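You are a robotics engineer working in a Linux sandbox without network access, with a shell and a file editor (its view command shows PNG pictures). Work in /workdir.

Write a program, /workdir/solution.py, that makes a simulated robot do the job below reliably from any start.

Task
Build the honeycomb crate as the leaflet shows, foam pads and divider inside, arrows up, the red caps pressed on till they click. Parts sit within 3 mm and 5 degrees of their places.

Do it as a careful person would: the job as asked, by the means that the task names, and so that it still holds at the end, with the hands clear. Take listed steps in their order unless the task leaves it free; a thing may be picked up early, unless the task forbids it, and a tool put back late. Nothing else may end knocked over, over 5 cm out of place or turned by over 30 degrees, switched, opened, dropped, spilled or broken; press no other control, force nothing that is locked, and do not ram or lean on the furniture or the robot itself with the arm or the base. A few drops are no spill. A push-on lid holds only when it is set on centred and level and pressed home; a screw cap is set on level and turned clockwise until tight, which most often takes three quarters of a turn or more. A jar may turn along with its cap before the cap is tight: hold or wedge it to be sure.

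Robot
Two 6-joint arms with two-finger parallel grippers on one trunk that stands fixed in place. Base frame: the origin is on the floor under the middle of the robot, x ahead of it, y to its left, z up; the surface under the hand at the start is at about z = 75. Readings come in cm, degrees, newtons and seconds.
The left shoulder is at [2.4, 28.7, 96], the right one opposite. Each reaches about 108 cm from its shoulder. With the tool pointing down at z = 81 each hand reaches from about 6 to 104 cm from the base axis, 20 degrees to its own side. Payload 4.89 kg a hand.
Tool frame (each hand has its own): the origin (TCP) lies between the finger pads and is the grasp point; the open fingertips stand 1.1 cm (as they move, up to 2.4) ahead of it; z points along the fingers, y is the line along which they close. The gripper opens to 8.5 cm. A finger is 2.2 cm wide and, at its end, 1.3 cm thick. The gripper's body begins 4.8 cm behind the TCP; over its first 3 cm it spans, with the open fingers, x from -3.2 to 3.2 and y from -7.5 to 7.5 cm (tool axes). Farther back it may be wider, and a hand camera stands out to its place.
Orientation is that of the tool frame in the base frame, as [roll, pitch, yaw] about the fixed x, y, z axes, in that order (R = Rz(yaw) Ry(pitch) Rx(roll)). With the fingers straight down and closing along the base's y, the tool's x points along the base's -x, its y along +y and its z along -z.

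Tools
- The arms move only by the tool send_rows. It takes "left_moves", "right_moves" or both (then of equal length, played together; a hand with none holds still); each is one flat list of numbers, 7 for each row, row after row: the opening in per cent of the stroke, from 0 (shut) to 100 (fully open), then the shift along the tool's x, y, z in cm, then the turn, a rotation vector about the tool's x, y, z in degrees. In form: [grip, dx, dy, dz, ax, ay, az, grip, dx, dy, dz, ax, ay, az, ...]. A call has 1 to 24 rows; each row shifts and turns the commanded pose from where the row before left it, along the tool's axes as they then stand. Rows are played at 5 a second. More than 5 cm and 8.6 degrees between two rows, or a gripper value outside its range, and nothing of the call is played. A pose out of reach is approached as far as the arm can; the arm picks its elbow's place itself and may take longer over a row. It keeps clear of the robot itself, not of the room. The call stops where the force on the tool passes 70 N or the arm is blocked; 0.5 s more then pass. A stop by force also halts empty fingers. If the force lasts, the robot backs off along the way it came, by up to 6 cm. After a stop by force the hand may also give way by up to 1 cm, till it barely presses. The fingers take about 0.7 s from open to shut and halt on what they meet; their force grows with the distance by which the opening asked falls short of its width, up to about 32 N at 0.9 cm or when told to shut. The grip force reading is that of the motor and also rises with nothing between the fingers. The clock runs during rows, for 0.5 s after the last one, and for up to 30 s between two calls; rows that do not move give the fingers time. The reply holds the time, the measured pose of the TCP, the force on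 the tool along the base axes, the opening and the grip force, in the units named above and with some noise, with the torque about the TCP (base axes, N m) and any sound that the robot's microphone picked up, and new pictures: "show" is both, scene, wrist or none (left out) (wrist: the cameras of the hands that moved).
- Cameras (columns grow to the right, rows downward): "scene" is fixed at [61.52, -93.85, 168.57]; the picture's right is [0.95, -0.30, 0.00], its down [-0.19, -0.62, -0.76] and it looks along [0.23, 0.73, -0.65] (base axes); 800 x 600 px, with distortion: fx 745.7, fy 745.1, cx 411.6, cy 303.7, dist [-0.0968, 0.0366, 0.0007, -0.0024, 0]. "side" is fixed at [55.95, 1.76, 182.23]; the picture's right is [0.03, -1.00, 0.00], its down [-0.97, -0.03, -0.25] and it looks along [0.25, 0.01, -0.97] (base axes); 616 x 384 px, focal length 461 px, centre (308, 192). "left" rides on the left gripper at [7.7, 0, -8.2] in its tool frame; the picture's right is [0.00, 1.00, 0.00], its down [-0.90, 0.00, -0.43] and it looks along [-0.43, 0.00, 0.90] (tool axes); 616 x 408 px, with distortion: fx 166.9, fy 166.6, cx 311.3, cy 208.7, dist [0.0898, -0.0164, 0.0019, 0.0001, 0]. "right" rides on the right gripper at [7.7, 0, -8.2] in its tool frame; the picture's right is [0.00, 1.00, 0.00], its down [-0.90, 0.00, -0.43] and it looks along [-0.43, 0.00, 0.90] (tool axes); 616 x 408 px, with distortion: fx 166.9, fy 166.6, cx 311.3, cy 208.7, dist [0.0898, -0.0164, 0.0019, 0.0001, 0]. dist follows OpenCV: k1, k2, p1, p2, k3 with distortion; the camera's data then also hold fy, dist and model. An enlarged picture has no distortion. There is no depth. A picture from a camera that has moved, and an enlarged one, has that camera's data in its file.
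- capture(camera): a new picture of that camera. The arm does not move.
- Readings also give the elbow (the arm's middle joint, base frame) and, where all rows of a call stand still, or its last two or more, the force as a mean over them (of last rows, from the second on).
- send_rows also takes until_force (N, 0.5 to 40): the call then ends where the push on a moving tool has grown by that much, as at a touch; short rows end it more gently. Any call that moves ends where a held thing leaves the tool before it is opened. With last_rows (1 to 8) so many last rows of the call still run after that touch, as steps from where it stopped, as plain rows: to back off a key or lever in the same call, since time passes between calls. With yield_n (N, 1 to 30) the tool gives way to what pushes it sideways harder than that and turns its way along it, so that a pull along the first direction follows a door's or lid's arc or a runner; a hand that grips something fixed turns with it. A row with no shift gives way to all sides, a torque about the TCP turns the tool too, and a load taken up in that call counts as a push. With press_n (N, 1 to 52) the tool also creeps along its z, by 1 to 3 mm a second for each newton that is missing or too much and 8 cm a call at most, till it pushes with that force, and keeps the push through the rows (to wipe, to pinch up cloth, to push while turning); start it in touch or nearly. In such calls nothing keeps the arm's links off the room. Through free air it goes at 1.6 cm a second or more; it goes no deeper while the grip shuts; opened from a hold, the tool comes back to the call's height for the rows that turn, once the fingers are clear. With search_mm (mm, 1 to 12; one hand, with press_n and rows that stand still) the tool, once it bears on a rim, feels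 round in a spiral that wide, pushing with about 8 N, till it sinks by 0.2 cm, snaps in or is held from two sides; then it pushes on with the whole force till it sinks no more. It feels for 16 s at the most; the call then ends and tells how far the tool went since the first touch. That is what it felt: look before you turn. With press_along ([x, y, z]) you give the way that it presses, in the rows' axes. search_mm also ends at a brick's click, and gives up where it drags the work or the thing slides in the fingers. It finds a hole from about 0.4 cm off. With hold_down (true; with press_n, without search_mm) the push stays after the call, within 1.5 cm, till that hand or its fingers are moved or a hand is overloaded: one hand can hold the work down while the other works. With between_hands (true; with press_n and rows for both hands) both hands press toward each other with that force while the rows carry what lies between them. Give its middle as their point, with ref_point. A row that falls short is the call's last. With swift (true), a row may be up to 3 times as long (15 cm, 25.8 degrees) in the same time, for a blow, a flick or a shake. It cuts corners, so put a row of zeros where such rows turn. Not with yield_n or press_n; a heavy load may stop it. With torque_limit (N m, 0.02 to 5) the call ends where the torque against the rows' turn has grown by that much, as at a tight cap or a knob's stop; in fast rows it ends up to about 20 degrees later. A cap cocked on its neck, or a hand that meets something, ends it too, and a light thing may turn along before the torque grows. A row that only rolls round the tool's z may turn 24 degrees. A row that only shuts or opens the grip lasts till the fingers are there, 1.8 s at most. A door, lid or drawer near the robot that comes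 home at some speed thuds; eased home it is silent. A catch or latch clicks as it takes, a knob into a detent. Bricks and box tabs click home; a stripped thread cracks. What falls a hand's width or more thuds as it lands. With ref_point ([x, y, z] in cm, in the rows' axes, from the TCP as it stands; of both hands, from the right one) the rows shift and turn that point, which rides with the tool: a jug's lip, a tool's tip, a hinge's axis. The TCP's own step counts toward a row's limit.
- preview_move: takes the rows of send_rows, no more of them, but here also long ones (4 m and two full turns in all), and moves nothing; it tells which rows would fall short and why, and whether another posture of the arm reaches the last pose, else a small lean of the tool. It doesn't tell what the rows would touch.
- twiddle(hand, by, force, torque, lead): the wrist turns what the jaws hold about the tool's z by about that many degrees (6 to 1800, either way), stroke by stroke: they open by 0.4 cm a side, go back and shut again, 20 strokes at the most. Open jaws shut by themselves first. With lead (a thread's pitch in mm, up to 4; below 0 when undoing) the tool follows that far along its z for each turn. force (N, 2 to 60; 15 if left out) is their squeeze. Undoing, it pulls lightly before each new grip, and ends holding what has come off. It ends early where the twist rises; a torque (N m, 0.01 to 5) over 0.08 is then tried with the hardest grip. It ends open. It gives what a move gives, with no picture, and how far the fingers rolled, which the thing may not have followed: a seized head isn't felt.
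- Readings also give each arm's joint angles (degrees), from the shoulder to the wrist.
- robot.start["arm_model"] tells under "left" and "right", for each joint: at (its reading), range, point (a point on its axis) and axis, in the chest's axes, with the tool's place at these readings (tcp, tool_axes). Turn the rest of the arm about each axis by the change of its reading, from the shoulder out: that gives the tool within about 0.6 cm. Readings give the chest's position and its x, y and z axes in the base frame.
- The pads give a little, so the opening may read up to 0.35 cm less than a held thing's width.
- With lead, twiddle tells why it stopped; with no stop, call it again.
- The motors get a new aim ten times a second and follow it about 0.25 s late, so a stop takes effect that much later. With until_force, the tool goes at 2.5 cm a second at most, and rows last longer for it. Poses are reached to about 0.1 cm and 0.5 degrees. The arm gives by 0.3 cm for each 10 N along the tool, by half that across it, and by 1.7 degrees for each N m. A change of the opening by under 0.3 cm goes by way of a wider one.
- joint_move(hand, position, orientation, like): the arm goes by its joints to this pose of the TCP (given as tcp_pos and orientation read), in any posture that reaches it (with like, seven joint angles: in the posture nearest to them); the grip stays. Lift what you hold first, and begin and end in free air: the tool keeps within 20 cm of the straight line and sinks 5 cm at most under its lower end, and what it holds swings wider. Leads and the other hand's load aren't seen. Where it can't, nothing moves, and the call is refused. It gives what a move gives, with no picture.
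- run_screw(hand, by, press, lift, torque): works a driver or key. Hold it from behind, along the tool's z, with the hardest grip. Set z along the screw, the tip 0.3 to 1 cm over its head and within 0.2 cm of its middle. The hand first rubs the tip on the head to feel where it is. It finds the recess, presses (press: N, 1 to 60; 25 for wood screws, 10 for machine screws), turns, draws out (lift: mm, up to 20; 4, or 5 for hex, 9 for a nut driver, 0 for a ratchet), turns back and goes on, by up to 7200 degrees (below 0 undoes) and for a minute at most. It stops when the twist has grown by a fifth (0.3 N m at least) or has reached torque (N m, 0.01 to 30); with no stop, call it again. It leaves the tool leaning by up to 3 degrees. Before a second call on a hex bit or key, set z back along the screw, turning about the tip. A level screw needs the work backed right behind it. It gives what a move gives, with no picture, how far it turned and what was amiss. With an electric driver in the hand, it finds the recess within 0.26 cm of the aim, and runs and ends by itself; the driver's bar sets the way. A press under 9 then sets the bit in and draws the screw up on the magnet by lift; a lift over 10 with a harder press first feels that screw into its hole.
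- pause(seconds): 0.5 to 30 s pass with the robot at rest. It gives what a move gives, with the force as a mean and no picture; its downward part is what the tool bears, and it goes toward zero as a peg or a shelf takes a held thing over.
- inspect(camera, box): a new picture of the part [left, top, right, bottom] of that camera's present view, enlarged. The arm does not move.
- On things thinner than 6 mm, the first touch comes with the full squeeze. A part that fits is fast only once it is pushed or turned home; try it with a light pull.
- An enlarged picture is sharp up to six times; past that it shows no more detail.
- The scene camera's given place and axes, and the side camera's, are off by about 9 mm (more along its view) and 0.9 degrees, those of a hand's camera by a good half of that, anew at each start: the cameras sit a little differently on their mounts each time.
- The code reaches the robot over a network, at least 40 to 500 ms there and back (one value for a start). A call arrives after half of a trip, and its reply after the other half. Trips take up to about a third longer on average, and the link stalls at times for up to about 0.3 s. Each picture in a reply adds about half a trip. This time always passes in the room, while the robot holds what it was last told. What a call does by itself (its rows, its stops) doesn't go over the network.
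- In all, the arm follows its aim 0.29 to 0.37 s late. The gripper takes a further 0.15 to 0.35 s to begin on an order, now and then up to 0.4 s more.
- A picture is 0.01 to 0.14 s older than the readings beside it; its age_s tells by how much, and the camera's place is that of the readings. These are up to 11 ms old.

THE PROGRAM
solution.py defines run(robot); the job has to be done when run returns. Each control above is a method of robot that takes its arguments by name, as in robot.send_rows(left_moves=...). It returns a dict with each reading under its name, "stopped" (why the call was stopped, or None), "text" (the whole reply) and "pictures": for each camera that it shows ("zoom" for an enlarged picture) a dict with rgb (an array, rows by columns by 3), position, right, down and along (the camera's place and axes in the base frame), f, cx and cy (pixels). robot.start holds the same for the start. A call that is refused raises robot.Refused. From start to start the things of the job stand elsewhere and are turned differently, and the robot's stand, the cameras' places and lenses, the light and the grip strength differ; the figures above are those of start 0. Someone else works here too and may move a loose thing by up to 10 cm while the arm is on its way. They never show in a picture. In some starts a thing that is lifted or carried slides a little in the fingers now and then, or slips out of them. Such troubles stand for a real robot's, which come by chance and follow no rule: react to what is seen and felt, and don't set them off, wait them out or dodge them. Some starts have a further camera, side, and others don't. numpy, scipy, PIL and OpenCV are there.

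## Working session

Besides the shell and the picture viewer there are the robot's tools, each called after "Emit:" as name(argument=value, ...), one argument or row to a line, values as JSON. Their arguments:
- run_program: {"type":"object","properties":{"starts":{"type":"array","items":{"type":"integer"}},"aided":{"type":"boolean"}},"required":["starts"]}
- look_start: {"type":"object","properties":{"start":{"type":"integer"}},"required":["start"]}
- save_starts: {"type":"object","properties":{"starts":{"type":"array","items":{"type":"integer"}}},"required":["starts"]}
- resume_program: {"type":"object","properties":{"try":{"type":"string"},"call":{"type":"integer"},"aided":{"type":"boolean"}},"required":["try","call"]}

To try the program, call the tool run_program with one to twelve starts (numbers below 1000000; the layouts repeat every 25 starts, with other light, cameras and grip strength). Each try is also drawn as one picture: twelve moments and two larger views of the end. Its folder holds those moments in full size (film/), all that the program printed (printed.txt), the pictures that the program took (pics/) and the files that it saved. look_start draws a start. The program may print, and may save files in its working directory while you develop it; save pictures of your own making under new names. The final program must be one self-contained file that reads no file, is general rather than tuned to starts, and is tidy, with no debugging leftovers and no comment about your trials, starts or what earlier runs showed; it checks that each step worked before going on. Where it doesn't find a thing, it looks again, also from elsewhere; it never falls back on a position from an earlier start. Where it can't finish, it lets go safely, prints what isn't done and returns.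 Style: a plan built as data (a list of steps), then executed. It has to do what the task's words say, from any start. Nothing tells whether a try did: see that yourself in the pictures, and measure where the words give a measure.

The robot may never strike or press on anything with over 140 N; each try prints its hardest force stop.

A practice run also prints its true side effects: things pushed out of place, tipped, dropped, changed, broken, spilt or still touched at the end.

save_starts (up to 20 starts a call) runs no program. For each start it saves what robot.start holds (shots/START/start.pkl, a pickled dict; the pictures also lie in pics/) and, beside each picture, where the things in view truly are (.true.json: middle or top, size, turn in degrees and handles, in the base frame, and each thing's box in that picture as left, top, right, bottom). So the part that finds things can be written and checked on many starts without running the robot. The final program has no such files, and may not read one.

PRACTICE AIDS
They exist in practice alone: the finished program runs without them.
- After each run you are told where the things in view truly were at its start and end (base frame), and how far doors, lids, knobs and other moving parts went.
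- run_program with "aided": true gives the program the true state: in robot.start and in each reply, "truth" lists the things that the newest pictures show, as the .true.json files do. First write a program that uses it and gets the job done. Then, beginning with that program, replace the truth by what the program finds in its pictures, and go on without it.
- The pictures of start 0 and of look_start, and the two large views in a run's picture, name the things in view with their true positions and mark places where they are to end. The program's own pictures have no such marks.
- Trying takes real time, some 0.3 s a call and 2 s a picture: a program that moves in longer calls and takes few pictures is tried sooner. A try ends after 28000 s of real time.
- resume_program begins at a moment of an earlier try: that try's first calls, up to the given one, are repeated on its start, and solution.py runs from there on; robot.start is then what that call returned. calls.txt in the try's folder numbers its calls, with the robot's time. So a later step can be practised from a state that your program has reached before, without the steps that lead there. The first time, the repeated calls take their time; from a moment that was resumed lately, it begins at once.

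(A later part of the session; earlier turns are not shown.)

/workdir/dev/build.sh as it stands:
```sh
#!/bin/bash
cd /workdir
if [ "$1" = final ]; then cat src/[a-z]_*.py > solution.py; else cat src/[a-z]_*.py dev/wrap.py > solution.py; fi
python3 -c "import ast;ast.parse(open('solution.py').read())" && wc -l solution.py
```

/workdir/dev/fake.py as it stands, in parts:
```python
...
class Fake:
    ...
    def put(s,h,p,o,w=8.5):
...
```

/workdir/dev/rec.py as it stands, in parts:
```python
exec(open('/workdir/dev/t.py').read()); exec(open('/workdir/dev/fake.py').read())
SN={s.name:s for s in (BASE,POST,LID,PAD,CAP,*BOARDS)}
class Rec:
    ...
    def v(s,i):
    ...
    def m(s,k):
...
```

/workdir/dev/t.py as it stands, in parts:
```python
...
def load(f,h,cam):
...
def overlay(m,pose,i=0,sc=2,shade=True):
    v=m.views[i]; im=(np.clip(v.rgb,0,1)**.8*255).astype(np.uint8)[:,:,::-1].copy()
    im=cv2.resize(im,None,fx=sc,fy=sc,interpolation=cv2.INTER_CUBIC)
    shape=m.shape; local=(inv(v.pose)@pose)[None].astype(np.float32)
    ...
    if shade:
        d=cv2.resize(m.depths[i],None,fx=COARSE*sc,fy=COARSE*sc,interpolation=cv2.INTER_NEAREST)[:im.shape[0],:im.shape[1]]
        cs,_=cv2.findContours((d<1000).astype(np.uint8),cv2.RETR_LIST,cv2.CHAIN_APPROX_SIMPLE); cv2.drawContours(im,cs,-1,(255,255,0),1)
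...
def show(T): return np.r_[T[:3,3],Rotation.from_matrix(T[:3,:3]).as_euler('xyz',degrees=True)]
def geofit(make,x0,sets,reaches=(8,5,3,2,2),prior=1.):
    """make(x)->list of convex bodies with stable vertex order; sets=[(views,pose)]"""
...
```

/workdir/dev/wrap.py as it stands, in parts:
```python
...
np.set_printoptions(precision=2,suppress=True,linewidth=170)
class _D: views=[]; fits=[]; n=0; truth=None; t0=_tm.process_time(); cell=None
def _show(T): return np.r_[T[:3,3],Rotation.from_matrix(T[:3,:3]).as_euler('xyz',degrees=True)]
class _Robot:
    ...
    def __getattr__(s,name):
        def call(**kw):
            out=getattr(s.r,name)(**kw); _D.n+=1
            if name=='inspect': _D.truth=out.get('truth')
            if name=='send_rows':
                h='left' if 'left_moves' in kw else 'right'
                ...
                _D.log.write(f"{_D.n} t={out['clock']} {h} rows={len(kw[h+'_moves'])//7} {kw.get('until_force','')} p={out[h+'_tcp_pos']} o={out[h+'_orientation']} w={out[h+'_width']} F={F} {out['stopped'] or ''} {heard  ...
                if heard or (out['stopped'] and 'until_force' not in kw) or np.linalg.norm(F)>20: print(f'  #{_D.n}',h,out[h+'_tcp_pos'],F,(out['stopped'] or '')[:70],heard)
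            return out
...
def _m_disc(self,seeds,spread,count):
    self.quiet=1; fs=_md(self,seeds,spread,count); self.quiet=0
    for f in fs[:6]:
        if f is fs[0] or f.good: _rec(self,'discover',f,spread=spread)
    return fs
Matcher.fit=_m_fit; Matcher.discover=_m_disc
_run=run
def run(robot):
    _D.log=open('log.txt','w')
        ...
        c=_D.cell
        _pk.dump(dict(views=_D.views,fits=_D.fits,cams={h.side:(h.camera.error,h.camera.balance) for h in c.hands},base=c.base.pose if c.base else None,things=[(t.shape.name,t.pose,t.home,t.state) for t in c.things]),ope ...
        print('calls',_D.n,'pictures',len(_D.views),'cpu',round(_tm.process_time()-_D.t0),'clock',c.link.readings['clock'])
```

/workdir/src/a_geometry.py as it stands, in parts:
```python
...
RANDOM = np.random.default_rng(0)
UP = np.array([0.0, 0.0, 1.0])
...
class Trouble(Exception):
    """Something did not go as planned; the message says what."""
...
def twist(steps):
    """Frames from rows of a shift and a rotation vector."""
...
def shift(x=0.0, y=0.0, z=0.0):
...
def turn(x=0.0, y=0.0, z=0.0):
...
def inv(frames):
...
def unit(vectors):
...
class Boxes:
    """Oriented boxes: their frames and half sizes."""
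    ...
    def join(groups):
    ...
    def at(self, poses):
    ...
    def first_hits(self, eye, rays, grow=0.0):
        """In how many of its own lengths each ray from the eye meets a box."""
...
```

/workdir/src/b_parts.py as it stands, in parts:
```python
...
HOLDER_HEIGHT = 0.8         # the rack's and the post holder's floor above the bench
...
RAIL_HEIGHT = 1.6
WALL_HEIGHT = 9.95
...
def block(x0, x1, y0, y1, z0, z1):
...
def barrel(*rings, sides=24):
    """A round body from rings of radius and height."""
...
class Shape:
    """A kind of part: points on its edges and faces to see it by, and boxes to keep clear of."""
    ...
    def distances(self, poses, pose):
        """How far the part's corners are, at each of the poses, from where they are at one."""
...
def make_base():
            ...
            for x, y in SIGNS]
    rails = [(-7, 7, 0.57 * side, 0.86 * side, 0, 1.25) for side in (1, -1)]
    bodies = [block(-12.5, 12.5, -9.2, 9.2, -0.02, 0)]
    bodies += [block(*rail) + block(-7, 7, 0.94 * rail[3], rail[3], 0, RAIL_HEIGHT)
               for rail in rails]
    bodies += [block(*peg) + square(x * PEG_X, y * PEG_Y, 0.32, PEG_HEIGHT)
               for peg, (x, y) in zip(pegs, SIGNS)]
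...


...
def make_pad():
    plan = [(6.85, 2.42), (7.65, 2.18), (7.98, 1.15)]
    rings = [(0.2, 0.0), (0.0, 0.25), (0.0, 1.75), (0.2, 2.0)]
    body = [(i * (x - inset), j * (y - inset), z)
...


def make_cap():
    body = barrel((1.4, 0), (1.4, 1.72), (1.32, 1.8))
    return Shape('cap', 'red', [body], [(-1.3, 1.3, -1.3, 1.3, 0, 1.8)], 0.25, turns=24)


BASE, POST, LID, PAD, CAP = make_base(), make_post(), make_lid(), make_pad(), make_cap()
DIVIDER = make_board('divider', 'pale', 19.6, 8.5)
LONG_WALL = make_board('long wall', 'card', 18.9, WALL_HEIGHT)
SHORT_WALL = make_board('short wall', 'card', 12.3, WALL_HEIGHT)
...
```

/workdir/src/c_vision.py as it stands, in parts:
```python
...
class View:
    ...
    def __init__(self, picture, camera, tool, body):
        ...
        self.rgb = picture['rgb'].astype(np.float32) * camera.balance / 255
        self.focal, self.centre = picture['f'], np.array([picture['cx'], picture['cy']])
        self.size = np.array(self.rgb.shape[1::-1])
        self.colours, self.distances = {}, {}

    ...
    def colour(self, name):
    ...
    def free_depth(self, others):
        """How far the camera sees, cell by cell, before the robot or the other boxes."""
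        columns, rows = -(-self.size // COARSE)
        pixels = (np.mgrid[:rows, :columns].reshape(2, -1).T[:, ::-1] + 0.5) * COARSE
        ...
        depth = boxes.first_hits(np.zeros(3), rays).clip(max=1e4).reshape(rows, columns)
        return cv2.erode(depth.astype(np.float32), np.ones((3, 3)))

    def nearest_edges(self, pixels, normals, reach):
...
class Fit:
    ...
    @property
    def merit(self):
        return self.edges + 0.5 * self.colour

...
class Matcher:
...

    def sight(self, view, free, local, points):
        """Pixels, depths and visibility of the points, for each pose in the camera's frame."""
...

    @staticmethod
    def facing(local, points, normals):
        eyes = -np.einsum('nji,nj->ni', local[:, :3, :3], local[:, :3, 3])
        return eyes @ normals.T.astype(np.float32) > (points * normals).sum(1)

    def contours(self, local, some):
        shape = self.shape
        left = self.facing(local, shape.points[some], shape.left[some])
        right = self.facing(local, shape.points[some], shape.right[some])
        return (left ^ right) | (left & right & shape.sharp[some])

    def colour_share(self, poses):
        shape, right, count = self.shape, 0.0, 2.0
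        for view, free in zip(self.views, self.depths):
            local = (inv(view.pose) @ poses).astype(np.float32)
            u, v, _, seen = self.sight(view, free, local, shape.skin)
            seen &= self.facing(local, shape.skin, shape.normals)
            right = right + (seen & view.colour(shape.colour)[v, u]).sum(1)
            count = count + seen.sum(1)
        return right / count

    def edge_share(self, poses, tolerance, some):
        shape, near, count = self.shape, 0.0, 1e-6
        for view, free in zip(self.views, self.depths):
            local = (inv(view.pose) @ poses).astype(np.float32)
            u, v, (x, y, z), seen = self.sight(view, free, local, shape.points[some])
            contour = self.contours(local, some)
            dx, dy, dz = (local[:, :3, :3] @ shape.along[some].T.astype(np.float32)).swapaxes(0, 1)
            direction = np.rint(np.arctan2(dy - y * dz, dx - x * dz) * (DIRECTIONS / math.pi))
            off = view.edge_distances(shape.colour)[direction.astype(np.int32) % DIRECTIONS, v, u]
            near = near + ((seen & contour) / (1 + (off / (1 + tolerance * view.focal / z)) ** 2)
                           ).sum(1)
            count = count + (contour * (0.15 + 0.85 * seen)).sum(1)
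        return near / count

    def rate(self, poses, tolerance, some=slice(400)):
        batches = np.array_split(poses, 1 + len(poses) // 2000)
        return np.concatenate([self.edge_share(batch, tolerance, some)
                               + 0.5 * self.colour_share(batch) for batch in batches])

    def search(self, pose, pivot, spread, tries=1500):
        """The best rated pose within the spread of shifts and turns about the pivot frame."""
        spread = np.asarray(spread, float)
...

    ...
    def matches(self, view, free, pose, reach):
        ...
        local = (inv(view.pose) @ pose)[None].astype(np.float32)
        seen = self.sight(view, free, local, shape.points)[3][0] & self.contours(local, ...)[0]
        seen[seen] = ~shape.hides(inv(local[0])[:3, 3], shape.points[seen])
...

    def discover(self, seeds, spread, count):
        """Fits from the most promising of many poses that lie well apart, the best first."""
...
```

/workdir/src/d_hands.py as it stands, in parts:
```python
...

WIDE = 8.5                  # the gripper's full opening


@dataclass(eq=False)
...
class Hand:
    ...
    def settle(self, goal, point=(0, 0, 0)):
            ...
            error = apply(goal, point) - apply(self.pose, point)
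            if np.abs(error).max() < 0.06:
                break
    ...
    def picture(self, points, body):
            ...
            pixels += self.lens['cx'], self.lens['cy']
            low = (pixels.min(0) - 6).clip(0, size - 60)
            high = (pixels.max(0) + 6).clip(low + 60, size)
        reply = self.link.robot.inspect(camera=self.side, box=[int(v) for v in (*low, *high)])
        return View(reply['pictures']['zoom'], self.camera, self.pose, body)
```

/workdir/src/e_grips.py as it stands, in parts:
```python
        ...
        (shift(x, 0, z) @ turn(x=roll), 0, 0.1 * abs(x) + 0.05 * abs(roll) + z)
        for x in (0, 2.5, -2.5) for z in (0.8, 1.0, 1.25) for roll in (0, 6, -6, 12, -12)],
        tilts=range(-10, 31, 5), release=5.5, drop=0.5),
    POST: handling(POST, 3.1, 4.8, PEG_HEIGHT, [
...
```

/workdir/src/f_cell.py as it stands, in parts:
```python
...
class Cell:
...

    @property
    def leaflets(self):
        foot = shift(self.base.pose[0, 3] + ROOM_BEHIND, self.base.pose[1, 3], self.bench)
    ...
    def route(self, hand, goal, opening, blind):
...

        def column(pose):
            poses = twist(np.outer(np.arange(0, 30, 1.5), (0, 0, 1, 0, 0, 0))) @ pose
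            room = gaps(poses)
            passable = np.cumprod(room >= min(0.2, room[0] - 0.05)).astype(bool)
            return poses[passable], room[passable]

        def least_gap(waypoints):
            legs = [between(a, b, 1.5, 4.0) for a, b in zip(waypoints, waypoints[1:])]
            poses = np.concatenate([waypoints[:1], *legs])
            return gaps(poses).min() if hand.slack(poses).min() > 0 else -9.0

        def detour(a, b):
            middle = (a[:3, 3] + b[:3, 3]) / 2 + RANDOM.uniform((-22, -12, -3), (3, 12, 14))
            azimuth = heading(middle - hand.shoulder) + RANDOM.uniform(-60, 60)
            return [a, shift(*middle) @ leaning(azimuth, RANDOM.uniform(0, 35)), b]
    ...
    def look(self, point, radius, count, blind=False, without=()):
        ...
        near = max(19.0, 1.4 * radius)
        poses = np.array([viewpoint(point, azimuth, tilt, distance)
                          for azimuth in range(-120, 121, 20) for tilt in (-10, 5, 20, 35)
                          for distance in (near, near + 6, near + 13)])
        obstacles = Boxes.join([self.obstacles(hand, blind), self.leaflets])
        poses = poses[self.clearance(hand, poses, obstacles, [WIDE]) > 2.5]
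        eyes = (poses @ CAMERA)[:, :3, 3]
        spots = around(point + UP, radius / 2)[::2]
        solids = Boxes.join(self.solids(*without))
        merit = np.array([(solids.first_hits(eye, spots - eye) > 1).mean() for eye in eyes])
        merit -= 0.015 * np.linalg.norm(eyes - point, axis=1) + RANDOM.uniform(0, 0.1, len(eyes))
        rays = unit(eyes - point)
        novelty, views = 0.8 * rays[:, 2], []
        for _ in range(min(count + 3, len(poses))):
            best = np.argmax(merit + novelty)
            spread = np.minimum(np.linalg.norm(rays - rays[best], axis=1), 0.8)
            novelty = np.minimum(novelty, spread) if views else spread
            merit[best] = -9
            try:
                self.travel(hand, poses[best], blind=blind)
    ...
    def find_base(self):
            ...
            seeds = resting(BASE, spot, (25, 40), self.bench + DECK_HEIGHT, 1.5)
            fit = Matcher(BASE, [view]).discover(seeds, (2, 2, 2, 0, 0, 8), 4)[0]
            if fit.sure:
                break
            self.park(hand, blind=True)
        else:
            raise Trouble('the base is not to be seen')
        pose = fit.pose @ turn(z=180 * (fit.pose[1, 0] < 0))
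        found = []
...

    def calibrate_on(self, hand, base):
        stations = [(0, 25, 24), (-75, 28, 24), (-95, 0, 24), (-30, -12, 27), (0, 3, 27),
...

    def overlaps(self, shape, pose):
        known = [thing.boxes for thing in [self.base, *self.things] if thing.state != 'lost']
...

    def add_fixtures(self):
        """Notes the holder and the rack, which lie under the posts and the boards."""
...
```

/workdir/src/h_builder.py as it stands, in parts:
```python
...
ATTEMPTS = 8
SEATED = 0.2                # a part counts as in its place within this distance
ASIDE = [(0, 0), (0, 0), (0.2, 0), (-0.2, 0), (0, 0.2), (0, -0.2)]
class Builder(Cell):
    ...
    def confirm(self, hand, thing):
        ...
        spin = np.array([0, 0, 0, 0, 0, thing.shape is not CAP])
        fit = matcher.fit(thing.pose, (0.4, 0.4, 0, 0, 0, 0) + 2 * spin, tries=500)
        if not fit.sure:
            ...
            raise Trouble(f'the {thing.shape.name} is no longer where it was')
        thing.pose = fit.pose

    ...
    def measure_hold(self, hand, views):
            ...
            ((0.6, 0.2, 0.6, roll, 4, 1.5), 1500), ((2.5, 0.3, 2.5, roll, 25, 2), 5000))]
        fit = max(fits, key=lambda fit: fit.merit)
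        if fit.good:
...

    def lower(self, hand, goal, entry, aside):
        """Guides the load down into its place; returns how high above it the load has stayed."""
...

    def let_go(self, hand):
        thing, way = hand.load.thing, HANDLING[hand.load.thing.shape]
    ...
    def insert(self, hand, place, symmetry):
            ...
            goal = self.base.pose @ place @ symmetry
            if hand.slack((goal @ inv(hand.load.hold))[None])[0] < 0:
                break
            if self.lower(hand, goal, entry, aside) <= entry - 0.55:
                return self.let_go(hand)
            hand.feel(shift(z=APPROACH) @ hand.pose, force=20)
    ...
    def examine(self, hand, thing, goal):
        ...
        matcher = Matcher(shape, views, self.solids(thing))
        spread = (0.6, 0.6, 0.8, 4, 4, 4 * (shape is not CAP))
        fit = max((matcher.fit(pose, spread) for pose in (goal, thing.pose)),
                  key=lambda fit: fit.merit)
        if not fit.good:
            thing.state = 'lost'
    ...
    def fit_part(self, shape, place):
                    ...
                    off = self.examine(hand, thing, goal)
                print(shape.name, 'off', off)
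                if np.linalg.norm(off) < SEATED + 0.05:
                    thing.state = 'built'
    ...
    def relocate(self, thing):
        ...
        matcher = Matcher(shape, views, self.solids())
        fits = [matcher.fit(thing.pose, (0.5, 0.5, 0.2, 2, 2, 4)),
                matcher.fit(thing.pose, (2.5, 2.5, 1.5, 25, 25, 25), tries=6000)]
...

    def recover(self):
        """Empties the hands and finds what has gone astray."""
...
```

```bash
cd /workdir && cat > /tmp/a.py <<'EOF'
exec(open('/workdir/dev/rec.py').read())
R=Rec('013_start0')
r=Fake(0); c=Cell(r); c.base=Thing(BASE,R.base,R.base,'built'); c.things=[Thing(SN[n],p,h,st) for n,p,h,st in R.r['things']]; c.add_fixtures()
r.put('left',[91.79, 8.03, 81.42],[-179.9, 5.0, 165.1],4.57); g=show(c.lookout(c.hands[1])); r.put('right',g[:3],g[3:]); c.link.readings=dict(r.st)
h=c.hands[0]; h.grip=4.6
for t in c.things: print(t.shape.name,t.state,show(t.pose).round(1))
poses=twist(np.outer(np.arange(0, 30, 1.5), (0, 0, 1, 0, 0, 0))) @ h.pose
print(c.clearance(h,poses,c.obstacles(h,True),[4.6,8.5]),h.slack(poses))
def mk(x):
    body=barrel((x[0],0),(x[1],0.2),(x[2],1.55),(x[3],1.72),(x[4],x[5]))
    return Shape('cap','red',[body],[(-1.3,1.3,-1.3,1.3,0,1.8)],0.25,turns=24)
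sets=[]
for ids,p in (([53,16,17,18,35,36,37],(91.2,17.8,75)),([55,16,17,18],(91.8,8.1,75)),([54],(88.9,42.1,75))):
    pose=shift(*p); m=Matcher(CAP,[R.v(i) for i in ids]); f=m.polish(pose,pose,(.3,.3,0,0,0,0)); print(show(f.pose),f.edges); sets.append((m.views,f.pose))
x=geofit(mk,[1.38,1.4,1.401,1.35,1.25,1.8],sets,reaches=(4,3,2,2),prior=3.)
P=mk(x)
for views,pose in sets:
    f=Matcher(P,views).polish(pose,pose,(.3,.3,0,0,0,0)); print(show(f.pose),round(f.edges,2))
EOF
python3 /tmp/a.py
```

```text
lid loose [75.2 37.7 75.   0.   0.  91.5]
pad built [79.   4.1 80.2 -4.6  0.7 90.1]
pad built [71.4  4.2 80.3 -1.9 -0.4 90.1]
cap loose [89.  42.1 75.   0.   0.   0. ]
cap lost [91.8  8.1 75.   0.   0.   0. ]
cap loose [93.  -4.8 75.   0.   0.   0. ]
cap loose [91.   1.1 75.   0.   0.   0. ]
post loose [ 90.  -15.5  75.8   0.    0.  -90.6]
post loose [ 90.  -25.6  75.8   0.    0.   89.3]
long wall loose [ 79.6 -24.6  75.8   0.    0.   90.3]
long wall loose [ 76.3 -24.5  75.8   0.    0.   90.2]
short wall loose [ 66.4 -24.5  75.8   0.    0.   90. ]
post loose [ 90.  -20.5  75.8   0.    0.  -89.5]
post loose [ 89.3 -31.3  75.8   0.    0.   49.1]
short wall loose [ 69.7 -24.5  75.8   0.    0.   90.2]
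divider loose [ 73.1 -24.6  75.8   0.    0.   89.9]
[-9.814 -8.314 -6.814 -5.314 -3.814 -2.314 -0.814 -9.    -9.    -9.    -9.    -9.    -9.    -9.    -9.    -9.    -9.    -9.    -9.    -9.   ] [ 1.529  1.352  1.147  0.914  0.654  0.367  0.054 -0.286 -0.652 -1.044 -1.461 -1.903 -2.37  -2.861 -3.376 -3.914 -4.475 -5.058 -5.663 -6.29 ]
[91.226 17.84  75.     0.     0.     0.   ] 0.8832116788321168
[91.781  8.125 75.     0.     0.     0.   ] 0.9154929577464789
[88.963 42.092 75.     0.     0.     0.   ] 0.7380952380952381
[1.375 1.386 1.401 1.38  1.263 1.818] 448 0.43
[1.376 1.388 1.392 1.381 1.239 1.808] 447 0.44
[1.376 1.389 1.395 1.381 1.25  1.8  ] 436 0.43
[1.376 1.389 1.397 1.381 1.25  1.8  ] 435 0.42
[91.22  17.834 75.     0.     0.     0.   ] 0.88
[91.785  8.124 75.     0.     0.     0.   ] 0.96
[88.963 42.082 75.     0.     0.     0.   ] 0.86
```

```bash
cd /workdir && cat > dev/ed.py <<'EOF'
def sub(f,a,b):
    f='/workdir/'+f; s=open(f).read(); assert s.count(a)==1,(f,a,s.count(a)); open(f,'w').write(s.replace(a,b))
def cut(f,a,b,new):
    f='/workdir/'+f; s=open(f).read(); assert s.count(a)==1,(f,a,s.count(a)); i=s.index(a); j=s.index(b,i+1) if b else len(s); open(f,'w').write(s[:i]+new+s[j:])
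EOF
python3 - <<'EOF'
exec(open('/workdir/dev/ed.py').read())
sub('src/b_parts.py','''    plan = [(6.85, 2.42), (7.65, 2.18), (7.98, 1.15)]
    rings = [(0.2, 0.0), (0.0, 0.25), (0.0, 1.75), (0.2, 2.0)]''','''    plan = [(6.83, 2.4), (7.69, 2.12), (7.98, 1.25)]
    rings = [(0.1, 0.0), (0.0, 0.4), (0.0, 1.6), (0.09, 1.95)]''')
sub('src/b_parts.py','barrel((1.4, 0), (1.4, 1.72), (1.32, 1.8))','barrel((1.39, 0), (1.39, 1.7), (1.25, 1.8))')
sub('src/b_parts.py','''    rails = [(-7, 7, 0.57 * side, 0.86 * side, 0, 1.25) for side in (1, -1)]
    bodies = [block(-12.5, 12.5, -9.2, 9.2, -0.02, 0)]
    bodies += [block(*rail) + block(-7, 7, 0.94 * rail[3], rail[3], 0, RAIL_HEIGHT)
               for rail in rails]
''','''    rails = [(-7, 7, 0.57 * side, 0.86 * side, 0, RAIL_HEIGHT) for side in (1, -1)]
    bodies = [block(-12.5, 12.5, -9.2, 9.2, -0.02, 0)]
    bodies += [block(*rail[:5], 1.25) + block(-7, 7, 0.94 * rail[3], *rail[3:]) for rail in rails]
''')
# discovery
cut('src/c_vision.py','    def discover(self','def calibrate','''    def shortlist(self, seeds, tolerance, count):
        """The most promising of many poses, the best first."""
        share = np.concatenate([self.colour_share(batch)
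                                for batch in np.array_split(seeds, 1 + len(seeds) // 20000)])
        seeds = seeds[np.argsort(-share)[:min(30000, (share > 0.45).sum())]]
        return seeds[np.argsort(-self.rate(seeds, tolerance, slice(120)))[:count]]

    def discover(self, seeds, spread, count):
        """The best fit from some of the first seeds that lie well apart, or None."""
        fits = []
        while len(seeds) and len(fits) < count:
            fits.append(self.fit(seeds[0], spread, tries=500))
            apart = self.shape.distances(seeds, seeds[0]) > max(spread[:2])
            seeds = seeds[apart & (self.shape.distances(seeds, fits[-1].pose) > 1.2)]
        best = max(fits, key=Fit.merit, default=None)
        if best and best.good and self.shape is POST:
            fits += [self.fit(best.pose @ turn(z=angle), (0.4, 0.4, 0, 0, 0, 8), tries=300)
                     for angle in (90, 180, 270)]
        elif best and best.good and self.shape in (PAD, *BOARDS):
            fits.append(self.fit(best.pose, (5, 0.2, 0, 0, 0, 2), best.pose, tries=500))
        return sorted(fits, key=Fit.merit, reverse=True)


''')
sub('src/c_vision.py','"""The best fit from some of the first seeds that lie well apart, or None."""','"""Fits from the first seeds that lie well apart and from look-alikes, the best first."""')
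sub('src/c_vision.py','''    @property
    def merit(self):''','''    def merit(self):''')
sub('src/f_cell.py','''            fit = Matcher(BASE, [view]).discover(seeds, (2, 2, 2, 0, 0, 8), 4)[0]
            if fit.sure:
                break
''','''            matcher = Matcher(BASE, [view])
            fits = matcher.discover(matcher.shortlist(seeds, 0.7, 500), (2, 2, 2, 0, 0, 8), 4)
            if fits and fits[0].sure:
                break
''')
sub('src/f_cell.py','pose = fit.pose @ turn(z=180 * (fit.pose[1, 0] < 0))','pose = fits[0].pose @ turn(z=180 * (fits[0].pose[1, 0] < 0))')
cut('src/f_cell.py','    def overlaps(self','    def add_fixtures','''    def vacant(self, shape, poses):
        """At which of the poses the shape would not take the room of a known part."""
        known = [thing.boxes for thing in [self.base, *self.things]
                 if thing.state in ('loose', 'built')]
        return shape.solids.at(poses).gaps(Boxes.join(known), far=0.0) > -0.4

    def spot(self, shape, views, centre, extent):
        """Yields fits of parts of a shape, not yet known, that stand around the centre."""
        held_up = shape is POST or shape in BOARDS
        step = {LID: 1.5, PAD: 1.2, POST: 0.9}.get(shape, 0.7)
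        spread = (step * 1.3, step * 1.3, 0, 0, 0, {CAP: 0, POST: 25}.get(shape, 8))
        seeds = resting(shape, centre, extent, self.bench + held_up * HOLDER_HEIGHT, step)
        seeds = Matcher(shape, views, self.solids()).shortlist(seeds, step / 2, 4000)
        while len(seeds):
            matcher = Matcher(shape, views, self.solids())
            seeds = matcher.shortlist(seeds[self.vacant(shape, seeds)], step / 2, 4000)
            fits = [fit for fit in matcher.discover(seeds, spread, 4)
                    if fit.good and self.vacant(shape, fit.pose)[0]]
            if not fits:
                return
            yield fits[0]

    def find_parts(self, needed):
        """Looks over the bench on both sides of the base till all the needed parts are found."""
        def missing(shape):
            return needed.count(shape) - sum(thing.shape is shape for thing in self.things)

        centre = np.r_[self.base.pose[:2, 3], self.bench + 2]
        stations = [(10, 30), (17, 3), (13, -27), (-2, -28), (22, 30), (0, 22), (6, -20), (5, -38)]
        for ahead, aside in stations:
            if not any(map(missing, needed)):
                break
            point = centre + (ahead, aside, 0)
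            views = self.look(point, 19, 4, blind=True)
            for shape in (LID, PAD, CAP, POST, LONG_WALL, DIVIDER, SHORT_WALL):
                if shape is SHORT_WALL and missing(LONG_WALL):
                    continue
                fits = self.spot(shape, views, point, (17, 15))
                for fit in itertools.takewhile(lambda fit: fit.sure,
                                               itertools.islice(fits, missing(shape))):
                    self.things.append(Thing(shape, fit.pose, fit.pose))
        lacking = sorted({shape.name for shape in needed if missing(shape)})
        if lacking:
            raise Trouble(f'not found on the bench: {", ".join(lacking)}')
        self.add_fixtures()

''')
# routes
cut('src/f_cell.py','        def column(pose):','        def least_gap','''        def column(pose):
            """Poses above one, drawn back where reach runs out, to which the way is straight."""
            poses = twist(np.outer(np.arange(0, 30, 1.5), (0, 0, 1, 0, 0, 0))) @ pose
            lack = (0.8 - hand.slack(poses)).clip(0, 8)
            back = unit((hand.shoulder - pose[:3, 3]) * (1, 1, 0))
            poses[:, :3, 3] += np.outer((lack - lack[0]).clip(0), back)
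            room = gaps(poses)
            tight = min(0.2, room[0] - 0.05)
            passable = np.cumprod(room >= tight).astype(bool)
            for index in np.nonzero(passable & (lack > 0))[0]:
                passable[index] = least_gap([pose, poses[index]]) >= tight
            return poses[passable], room[passable]

''')
cut('src/f_cell.py','        poses = np.array([viewpoint(point, azimuth, tilt, distance)','            try:','''        poses = np.array([viewpoint(point, azimuth, tilt, distance)
                          for azimuth in range(-120, 121, 20) for tilt in (0, 12, 24, 36, 46)
                          for distance in (near, near + 6, near + 13)])
        obstacles = Boxes.join([self.obstacles(hand, blind), self.leaflets])
        poses = poses[self.clearance(hand, poses, obstacles, [WIDE]) > 2.5]
        eyes = (poses @ CAMERA)[:, :3, 3]
        rays = unit(eyes - point)
        spots = around(point + UP, radius / 2)[::2]
        solids = Boxes.join(self.solids(*without))
        merit = np.array([(solids.first_hits(eye, spots - eye) > 1).mean() for eye in eyes])
        merit += rays[:, 2] - 0.012 * np.linalg.norm(eyes - point, axis=1)
        merit += RANDOM.uniform(0, 0.05, len(eyes))
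        novelty, views = np.full(len(eyes), 0.55), []
        for _ in range(min(count + 3, len(poses))):
            best = np.argmax(merit + novelty)
            novelty = np.minimum(novelty, np.linalg.norm(rays - rays[best], axis=1))
            merit[best] = -9
''')
sub('src/d_hands.py','''            low = (pixels.min(0) - 6).clip(0, size - 60)
            high = (pixels.max(0) + 6).clip(low + 60, size)
''','''            least = np.minimum(size / size[0] * NARROWEST * self.lens['f'] / local[:, 2].mean(), size)
            span = (np.ptp(pixels, axis=0) + 12).clip(least, size)
            low = ((pixels.min(0) + pixels.max(0) - span) / 2).clip(0, size - span)
            high = low + span
''')
sub('src/d_hands.py','''WIDE = 8.5                  # the gripper's full opening
''','''WIDE = 8.5                  # the gripper's full opening
NARROWEST = 22.0            # an enlarged picture takes in at least this much of the scene
''')
sub('src/d_hands.py','if np.abs(error).max() < 0.06:','if (np.abs(error) < (0.07, 0.07, 0.12)).all():')
s=open('/workdir/src/h_builder.py').read().replace('key=lambda fit: fit.merit','key=Fit.merit'); open('/workdir/src/h_builder.py','w').write(s)
cut('src/h_builder.py','        fit = matcher.fit(thing.pose, (0.4','        thing.pose = fit.pose','''        near = matcher.fit(thing.pose, (0.4, 0.4, 0, 0, 0, 0) + 2 * spin, tries=500)
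        far = matcher.fit(thing.pose, (3, 3, 0, 0, 0, 0) + 12 * spin)
        fit = near if near.merit() > far.merit() - 0.1 else far
        if not near.good or fit is far:
            thing.state = 'lost'
            raise Trouble(f'the {thing.shape.name} is no longer where it was')
''')
cut('src/h_builder.py','    def lower(self','    def let_go','''    def lowest(self, hand, goal):
        """How near to its place the hand has room to bring the load, and to let go of it."""
        way = HANDLING[hand.load.thing.shape]
        heights = np.arange(0, way.entry + 0.5, 0.05)
        tools = twist(np.outer(heights, (0, 0, 1, 0, 0, 0))) @ goal @ inv(hand.load.hold)
        room = self.clearance(hand, tools, self.obstacles(hand), (way.width, way.release))
        return heights[room < 0.15].max(initial=-0.05) + 0.05

    def lower(self, hand, goal, floor, aside):
        """Guides the load down into its place; tells whether its guides have taken it."""
        shape, hold = hand.load.thing.shape, hand.load.hold
        entry = HANDLING[shape].entry

        def tool(along, across, height, lean=0.0):
            return goal @ shift(along, across, height) @ turn(y=lean) @ inv(hold)

        def taken():
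            return (hand.pose @ hold)[2, 3] - goal[2, 3] < entry - CAUGHT

        along, across = aside
        if entry == WALL_HEIGHT:
            lean = math.degrees(0.72 / shape.size[0])
            steps = [tool(-0.35, across, entry + 0.75, lean), tool(-0.35, across, entry, lean),
                     tool(0.12 + along, across, entry, lean),
                     tool(0.12 + along, across, entry - 0.9, lean)]
        else:
            steps = [tool(along, across, entry + 0.4), tool(along, across, max(entry - 0.9, floor))]
        hand.feel(steps[0])
        hand.settle(steps[0], hold[:3, 3])
        for step in steps[1:]:
            hand.feel(step)
        if not taken():
            return False
        if floor > 0.3:
            hand.settle(tool(0, 0, floor), hold[:3, 3])
            return True
        for level in [*np.arange(entry - 1.6, 0.6, -3), -0.4]:
            if hand.feel(tool(0, 0, level), force=18 if shape is CAP else 12):
                break
        return True

''')
sub('src/h_builder.py','''            if hand.slack((goal @ inv(hand.load.hold))[None])[0] < 0:
                break
            if self.lower(hand, goal, entry, aside) <= entry - 0.55:
''','''            floor = self.lowest(hand, goal)
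            if floor > entry - CAUGHT - 0.1:
                break
            if self.lower(hand, goal, floor, aside):
''')
sub('src/h_builder.py','''SEATED = 0.2 ''','''CAUGHT = 0.5                # so deep in its guides, a part can no longer fall
SEATED = 0.2 ''')
cut('src/h_builder.py','        spread = (0.6, 0.6, 0.8','        if not fit.good','''        spin = 4 * (shape is not CAP)
        seated = matcher.fit(goal, (0.6, 0.6, 0, 0, 0, spin), tries=500)
        fit = max((matcher.fit(pose, (0.6, 0.6, 0.8, 4, 4, spin)) for pose in (goal, thing.pose)),
                  key=Fit.merit)
        fit = seated if seated.merit() > fit.merit() - 0.06 else fit
''')
cut('src/h_builder.py','        fits = [matcher.fit(thing.pose, (0.5','    def recover','''        fits = [*itertools.islice(self.spot(shape, views, thing.middle, (13, 13)), 1)]
        tipped = matcher.fit(thing.pose, (2.5, 2.5, 1.5, 25, 25, 25), tries=6000)
        if tipped.good and self.vacant(shape, tipped.pose)[0]:
            if not fits or tipped.merit() > fits[0].merit() + 0.08:
                fits = [tipped]
        if not fits:
            raise Trouble(f'the {shape.name} is not to be found')
        thing.pose, thing.state = fits[0].pose, 'loose'

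''')
sub('src/e_grips.py','drop=0.5','drop=0.65')
sub('src/e_grips.py','for z in (0.8, 1.0, 1.25) for roll','for z in (1.0, 1.2, 1.4) for roll')
sub('dev/wrap.py','''    for f in fs[:6]:
        if f is fs[0] or f.good:''','''    for f in fs[:2]:
        if f is fs[0] or f.good:''')
sub('dev/wrap.py','''            out=getattr(s.r,name)(**kw); _D.n+=1
''','''            out=getattr(s.r,name)(**kw); _D.n+=1
            if name=='send_rows': _D.moves.append((kw,{k:out[k] for k in out if k.endswith(('tcp_pos','orientation','ft_force','width','stopped'))}))
''')
sub('dev/wrap.py','views=[]; fits=[];','views=[]; fits=[]; moves=[];')
sub('dev/wrap.py','dict(views=_D.views,','dict(moves=_D.moves,views=_D.views,')
sub('dev/wrap.py','''_run=run
''','''_print=print
def print(*a):
    _D.log.write('## '+' '.join(map(str,a))+'\\n'); _D.log.flush(); _D.np=getattr(_D,'np',0)+1
    if _D.np<16 or 'calls' in a or 'Stopped' in str(a[0]) or 'Traceback' in str(a[0]): _print(*a)
_run=run
''')
sub('dev/wrap.py',"if heard or (out['stopped']","if (heard and 'snap' not in str(heard)) or (out['stopped']")
sub('src/h_builder.py',"                print(shape.name, 'off', off)\n","")
EOF
dev/build.sh; cat > /tmp/a.py <<'EOF'
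exec(open('/workdir/dev/rec.py').read())
R=Rec('013_start0')
r=Fake(0); c=Builder(r); c.base=Thing(BASE,R.base,R.base,'built')
import cProfile,pstats
def go():
  for ids,pt in (([13,14,15],(85,34)),([19,20,21,31],(78,-24))):
    views=[R.v(i) for i in ids]
    for shape,n in ((LID,1),(PAD,2),(CAP,4),(POST,4),(LONG_WALL,2),(DIVIDER,1),(SHORT_WALL,2)):
        t0=time.time()
        for fit in itertools.islice(c.spot(shape,views,pt,(17,15)),n):
            print(shape.name,show(fit.pose).round(2),round(fit.edges,2),round(fit.colour,2))
            if not fit.sure: break
            c.things.append(Thing(shape,fit.pose,fit.pose))
        print('  ',shape.name,round(time.time()-t0,1))
cProfile.run('go()','/tmp/p'); pstats.Stats('/tmp/p').sort_stats('tottime').print_stats(8)
EOF
python3 /tmp/a.py | cut -c1-130
```

```text
1629 solution.py
lid [75.19 37.68 75.    0.    0.   91.53] 0.94 0.97
   lid 4.3
pad [89.   31.02 75.    0.    0.   90.07] 0.94 0.87
pad [97.84 31.84 75.    0.    0.   88.83] 0.84 0.8
   pad 8.9
   cap 0.5
   post 0.7
   long wall 4.1
   divider 6.6
   short wall 4.5
lid [ 77.03 -24.56  75.     0.     0.    -0.35] 0.57 0.78
   lid 6.2
   pad 4.5
   cap 0.7
post [ 90.04 -25.54  75.8    0.     0.    89.24] 0.83 0.84
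post [ 90.04 -15.47  75.8    0.     0.   -90.75] 0.88 0.86
post [ 90.07 -30.54  75.8    0.     0.   178.97] 0.85 0.56
   post 24.6
long wall [ 76.32 -24.48  75.8    0.     0.    90.16] 0.9 0.93
long wall [ 79.6  -24.43  75.8    0.     0.    90.14] 0.97 0.93
   long wall 12.3
divider [ 73.04 -24.53  75.8    0.     0.    90.05] 0.96 0.78
   divider 8.9
short wall [ 69.71 -24.53  75.8    0.     0.    90.05] 0.87 0.97
short wall [ 66.42 -24.5   75.8    0.     0.    89.99] 0.89 0.95
   short wall 9.4
Mon Dec 21 11:16:39 2026    /tmp/p

         3261938 function calls (3260286 primitive calls) in 96.388 seconds

   Ordered by: internal time
   List reduced from 426 to 8 due to restriction <8>

   ncalls  tottime  percall  cumtime  percall filename:lineno(function)
     6736   27.583    0.004   32.963    0.005 sol:471(sight)
      685   23.566    0.034   51.992    0.076 sol:503(edge_share)
      817    3.585    0.004   20.434    0.025 sol:493(colour_share)
    84781    3.380    0.000    3.380    0.000 {method 'reduce' of 'numpy.ufunc' objects}
    10465    2.946    0.000    4.139    0.000 sol:482(facing)
      111    2.876    0.026    3.428    0.031 sol:136(first_hits)
    20208    2.838    0.000    4.447    0.000 sol:478(<genexpr>)
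    39607    2.593    0.000    4.181    0.000 sol:29(twist)
```

```bash
cd /workdir && python3 - <<'EOF'
exec(open('/workdir/dev/ed.py').read())
sub('src/c_vision.py','''self.focal, self.centre = picture['f'], np.array([picture['cx'], picture['cy']])
        self.size = np.array(self.rgb.shape[1::-1])''','''self.focal, self.centre = float(picture['f']), (float(picture['cx']), float(picture['cy']))
        self.size = self.rgb.shape[1::-1]''')
sub('src/c_vision.py','columns, rows = -(-self.size // COARSE)','columns, rows = (math.ceil(length / COARSE) for length in self.size)')
sub('src/c_vision.py','''        return cv2.erode(depth.astype(np.float32), np.ones((3, 3)))
''','''        depth = cv2.erode(depth.astype(np.float32), np.ones((3, 3)))
        depth = depth.repeat(COARSE, 0).repeat(COARSE, 1)[:self.size[1], :self.size[0]]
        return np.pad(depth[4:-4, 4:-4], 4, constant_values=-1)
''')
sub('src/c_vision.py','How far the camera sees, cell by cell,','How far the camera sees, pixel by pixel,')
cut('src/c_vision.py','    def sight(self','    def contours','''    @staticmethod
    def turned(local, vectors):
        rows = local[:, :3, :3].swapaxes(0, 1).reshape(-1, 3)
        return (rows @ vectors.T.astype(np.float32)).reshape(3, len(local), len(vectors))

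    def sight(self, view, free, local, points):
        """Pixel numbers, rays and visibility of the points, for each pose in the camera's frame."""
        x, y, z = self.turned(local, points) + local[:, :3, 3].T[..., None]
        depth = np.maximum(z, 1)
        x, y = x / depth, y / depth
        u, v = ((slope * view.focal + (centre + 0.5)).clip(0, size - 1).astype(np.int32)
                for slope, centre, size in zip((x, y), view.centre, view.size))
        pixel = v * view.size[0] + u
        return pixel, (x, y, depth), (z > 1) & (depth < free.take(pixel) + 0.5)

    @staticmethod
    def facing(local, points, normals):
        eyes = -np.einsum('nji,nj->ni', local[:, :3, :3], local[:, :3, 3])
        return eyes @ normals.T.astype(np.float32) > (points * normals).sum(1, dtype=np.float32)

''')
cut('src/c_vision.py','    def colour_share','    def search','''    def colour_share(self, poses):
        shape, right, count = self.shape, 0.0, 2.0
        for view, free in zip(self.views, self.depths):
            local = (inv(view.pose) @ poses).astype(np.float32)
            pixel, _, seen = self.sight(view, free, local, shape.skin)
            seen &= self.facing(local, shape.skin, shape.normals)
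            right = right + (seen & view.colour(shape.colour).take(pixel)).sum(1)
            count = count + seen.sum(1)
        return right / count

    def edge_share(self, poses, tolerance, some):
        shape, near, count = self.shape, 0.0, 1e-6
        for view, free in zip(self.views, self.depths):
            local = (inv(view.pose) @ poses).astype(np.float32)
            pixel, (x, y, z), seen = self.sight(view, free, local, shape.points[some])
            contour = self.contours(local, some)
            seen &= contour
            dx, dy, dz = self.turned(local, shape.along[some])
            direction = np.rint(np.arctan2(dy - y * dz, dx - x * dz) * (DIRECTIONS / math.pi))
            layer = direction.astype(np.int32) & (DIRECTIONS - 1)
            off = view.edge_distances(shape.colour).take(layer * free.size + pixel)
            near = near + (seen / (1 + (off / (1 + float(tolerance) * view.focal / z)) ** 2)).sum(1)
            count = count + 0.15 * contour.sum(1) + 0.85 * seen.sum(1)
        return near / count

    def rate(self, poses, tolerance, some=slice(400)):
        batches = np.array_split(poses, 1 + len(poses) // 300)
        return np.concatenate([self.edge_share(batch, tolerance, some)
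                               + 0.5 * self.colour_share(batch) for batch in batches])

''')
sub('src/c_vision.py','shape.points)[3][0]','shape.points)[2][0]')
sub('src/c_vision.py','1 + len(seeds) // 20000','1 + len(seeds) // 1000')
sub('dev/t.py','shape.points)[3][0]','shape.points)[2][0]')
sub('dev/t.py','fx=COARSE*sc,fy=COARSE*sc','fx=sc,fy=sc')
EOF
python3 /tmp/a.py | cut -c1-130
```

```text
lid [75.19 37.68 75.    0.    0.   91.53] 0.94 0.97
   lid 3.2
pad [89.   31.02 75.    0.    0.   90.07] 0.94 0.87
pad [97.84 31.84 75.    0.    0.   88.83] 0.84 0.8
   pad 5.3
   cap 0.5
   post 0.7
   long wall 2.9
   divider 5.1
   short wall 3.3
lid [ 77.03 -24.56  75.     0.     0.    -0.35] 0.58 0.78
   lid 4.2
   pad 2.7
   cap 0.6
post [ 90.04 -25.54  75.8    0.     0.    89.21] 0.83 0.84
post [ 90.04 -15.47  75.8    0.     0.   -90.75] 0.88 0.86
post [ 90.07 -30.52  75.8    0.     0.   179.16] 0.87 0.56
   post 15.7
long wall [ 76.32 -24.48  75.8    0.     0.    90.16] 0.9 0.93
long wall [ 79.6  -24.43  75.8    0.     0.    90.14] 0.97 0.93
   long wall 8.8
divider [ 73.04 -24.53  75.8    0.     0.    90.05] 0.96 0.78
   divider 6.8
short wall [ 69.71 -24.53  75.8    0.     0.    90.04] 0.87 0.97
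short wall [ 66.42 -24.5   75.8    0.     0.    89.99] 0.89 0.95
   short wall 7.2
Mon Dec 21 11:18:07 2026    /tmp/p

         3750802 function calls (3749149 primitive calls) in 67.230 seconds

   Ordered by: internal time
   List reduced from 442 to 8 due to restriction <8>

   ncalls  tottime  percall  cumtime  percall filename:lineno(function)
    25022    8.514    0.000    8.514    0.000 {method 'take' of 'numpy.ndarray' objects}
    13113    6.969    0.001   16.992    0.001 sol:478(sight)
     1322    5.479    0.004   29.794    0.023 sol:509(edge_share)
   110962    4.089    0.000    4.089    0.000 {method 'reduce' of 'numpy.ufunc' objects}
    45972    3.205    0.000    5.115    0.000 sol:29(twist)
      111    2.875    0.026    3.428    0.031 sol:136(first_hits)
    17910    2.717    0.000    3.513    0.000 sol:473(turned)
    19114    2.607    0.000    4.306    0.000 sol:488(facing)
```

```bash
cd /workdir && dev/build.sh
```

```text
1636 solution.py
```

Emit:
run_program(
  starts=[0,8],
  aided=true,
)

```text
start 0: the program ran to its end; ended at 641 s after 222 calls; force stops 0; side effects: none; picture: runs/014_start0/film.png
truly, at the start (base frame, cm): corner post middle [90.5, -16.0, 82.1], turned -90.0 degrees; corner post middle [90.5, -20.0, 82.1], turned 0.0 degrees; corner post middle [89.5, -25.0, 82.1], turned 90.0 degrees; corner post middle [89.5, -31.0, 82.1], turned 180.0 degrees; short wall middle [66.4, -24.5, 80.8], turned -90.0 degrees; short wall middle [69.7, -24.5, 80.8], turned -90.0 degrees; white divider middle [73.0, -24.5, 80.0], turned -90.0 degrees; long wall middle [76.3, -24.5, 80.8], turned -90.0 degrees; long wall middle [79.6, -24.5, 80.8], turned -90.0 degrees; foam pad middle [89.0, 31.0, 76.0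], turned -90.0 degrees; foam pad middle [97.9, 31.8, 76.0], turned -91.0 degrees; crate lid middle [75.2, 37.7, 77.2], turned -89.0 degrees; corner cap middle [91.2, 17.8, 75.9], turned -25.0 degrees; corner cap middle [91.8, 8.1, 75.9], turned -12.0 degrees; corner cap middle [91.0, 1.1, 75.9], turned 27.0 degrees; corner cap middle [93.0, -4.8, 75.9], turned 6.0 degrees
truly, at the end (base frame, cm): corner post middle [90.5, -16.0, 82.1], turned -90.0 degrees; corner post middle [90.5, -20.0, 82.1], turned 0.0 degrees; corner post middle [89.5, -25.0, 82.1], turned 90.0 degrees; corner post middle [89.5, -31.0, 82.1], turned 180.0 degrees; short wall middle [66.4, -24.5, 80.8], turned -90.0 degrees; short wall middle [69.7, -24.5, 80.8], turned -90.0 degrees; white divider middle [73.0, -24.5, 80.0], turned -90.0 degrees; long wall middle [76.3, -24.5, 80.8], turned -90.0 degrees; long wall middle [79.6, -24.5, 80.8], turned -90.0 degrees; foam pad middle [78.9, 4.0, 81.3], turned -90.0 degrees; foam pad middle [71.5, 4.0, 81.3], turned -90.0 degrees; crate lid middle [75.2, 37.7, 77.2], turned -89.0 degrees; corner cap middle [89.0, 42.0, 75.9], turned -9.0 degrees; corner cap middle [89.1, 36.0, 75.9], turned -11.0 degrees; corner cap middle [89.1, 30.0, 75.9], turned 28.0 degrees; corner cap middle [94.8, 40.4, 75.9], turned -63.0 degrees
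  #202 left [94.49, 41.51, 79.89] [0.3 0.3 0.1] stopped in row 20 (left hand): the held thing left the tool; the comma []
the cap slipped out of the fingers; trying again
the cap is not to be found; trying again
there is no place to look from; trying again
there is no place to look from; trying again
there is no place to look from; trying again
there is no place to look from; trying again
there is no place to look from; trying again
there is no place to look from; trying again
there is no place to look from; trying again
there is no place to look from; trying again
there is no place to look from; trying again
there is no place to look from; trying again
there is no place to look from; trying again
there is no place to look from; trying again
Stopped: the post could not be fitted. Not done: set a corner post; set a corner post; set a corner post; set a corner post; stand the divider; slide in a long wall; slide in a long wall; slide in a short wall; slide in a short wall; put on the lid; press on a cap; press on a cap; press on a cap; press on a cap
Traceback (most recent call last):
  File "solution.py", line 1631, in run
    try: _run(_Robot(robot))
         ~~~~^^^^^^^^^^^^^^^
  File "solution.py", line 1568, in run
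    builder.park(hand)
    ~~~~~~~~~~~~^^^^^^
  File "solution.py", line 1047, in park
    self.travel(hand, shift(52, 32 * hand.sign, self.bench + 33) @ leaning(0, 0), blind=blind)
    ~~~~~~~~~~~^^^^^^^^^^^^^^^^^^^^^^^^^^^^^^^^^^^^^^^^^^^^^^^^^^^^^^^^^^^^^^^^^^^^^^^^^^^^^^^
  File "solution.py", line 1040, in travel
    waypoints = self.route(hand, goal, opening, blind)
  File "solution.py", line 1035, in route
    raise Trouble('there is no free way for the hand')
<run_path>.Trouble: there is no free way for the hand

calls 222 pictures 77 cpu 176 clock 640.7

start 8: the program ran to its end; ended at 436 s after 114 calls; force stops 0; side effects: none; picture: runs/014_start8/film.png
truly, at the start (base frame, cm): corner post middle [90.5, -16.0, 82.1], turned -90.0 degrees; corner post middle [90.5, -20.0, 82.1], turned 0.0 degrees; corner post middle [89.5, -25.0, 82.1], turned 90.0 degrees; corner post middle [89.5, -31.0, 82.1], turned 180.0 degrees; short wall middle [66.4, -24.5, 80.8], turned -90.0 degrees; short wall middle [69.7, -24.5, 80.8], turned -90.0 degrees; white divider middle [73.0, -24.5, 80.0], turned -90.0 degrees; long wall middle [76.3, -24.5, 80.8], turned -90.0 degrees; long wall middle [79.6, -24.5, 80.8], turned -90.0 degrees; foam pad middle [88.8, 30.4, 76.0], turned -92.0 degrees; foam pad middle [99.1, 31.7, 76.0], turned -74.0 degrees; crate lid middle [72.7, 36.7, 77.2], turned -83.0 degrees; corner cap middle [89.7, 12.7, 75.9], turned 6.0 degrees; corner cap middle [94.6, 10.5, 75.9], turned -14.0 degrees; corner cap middle [92.4, 1.3, 75.9], turned -16.0 degrees; corner cap middle [89.6, -5.9, 75.9], turned 0.0 degrees
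truly, at the end (base frame, cm): corner post middle [90.5, -16.0, 82.1], turned -90.0 degrees; corner post middle [90.5, -20.0, 82.1], turned 0.0 degrees; corner post middle [89.5, -25.0, 82.1], turned 90.0 degrees; corner post middle [89.5, -31.0, 82.1], turned 180.0 degrees; short wall middle [66.4, -24.5, 80.8], turned -90.0 degrees; short wall middle [69.7, -24.5, 80.8], turned -90.0 degrees; white divider middle [73.0, -24.5, 80.0], turned -90.0 degrees; long wall middle [76.3, -24.5, 80.8], turned -90.0 degrees; long wall middle [79.6, -24.5, 80.8], turned -90.0 degrees; foam pad middle [88.8, 30.4, 76.0], turned -92.0 degrees; foam pad middle [99.1, 31.7, 76.0], turned -74.0 degrees; crate lid middle [72.7, 36.7, 77.2], turned -83.0 degrees; corner cap middle [89.7, 12.7, 75.9], turned 6.0 degrees; corner cap middle [94.6, 10.5, 75.9], turned -14.0 degrees; corner cap middle [92.4, 1.3, 75.9], turned -16.0 degrees; corner cap middle [89.6, -5.9, 75.9], turned 0.0 degrees
Stopped: not found on the bench: divider. Not done: find the parts; lay a foam pad; lay a foam pad; bring the caps within reach; set a corner post; set a corner post; set a corner post; set a corner post; stand the divider; slide in a long wall; slide in a long wall; slide in a short wall; slide in a short wall; put on the lid; press on a cap; press on a cap; press on a cap; press on a cap
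calls 114 pictures 45 cpu 154 clock 435.7
```

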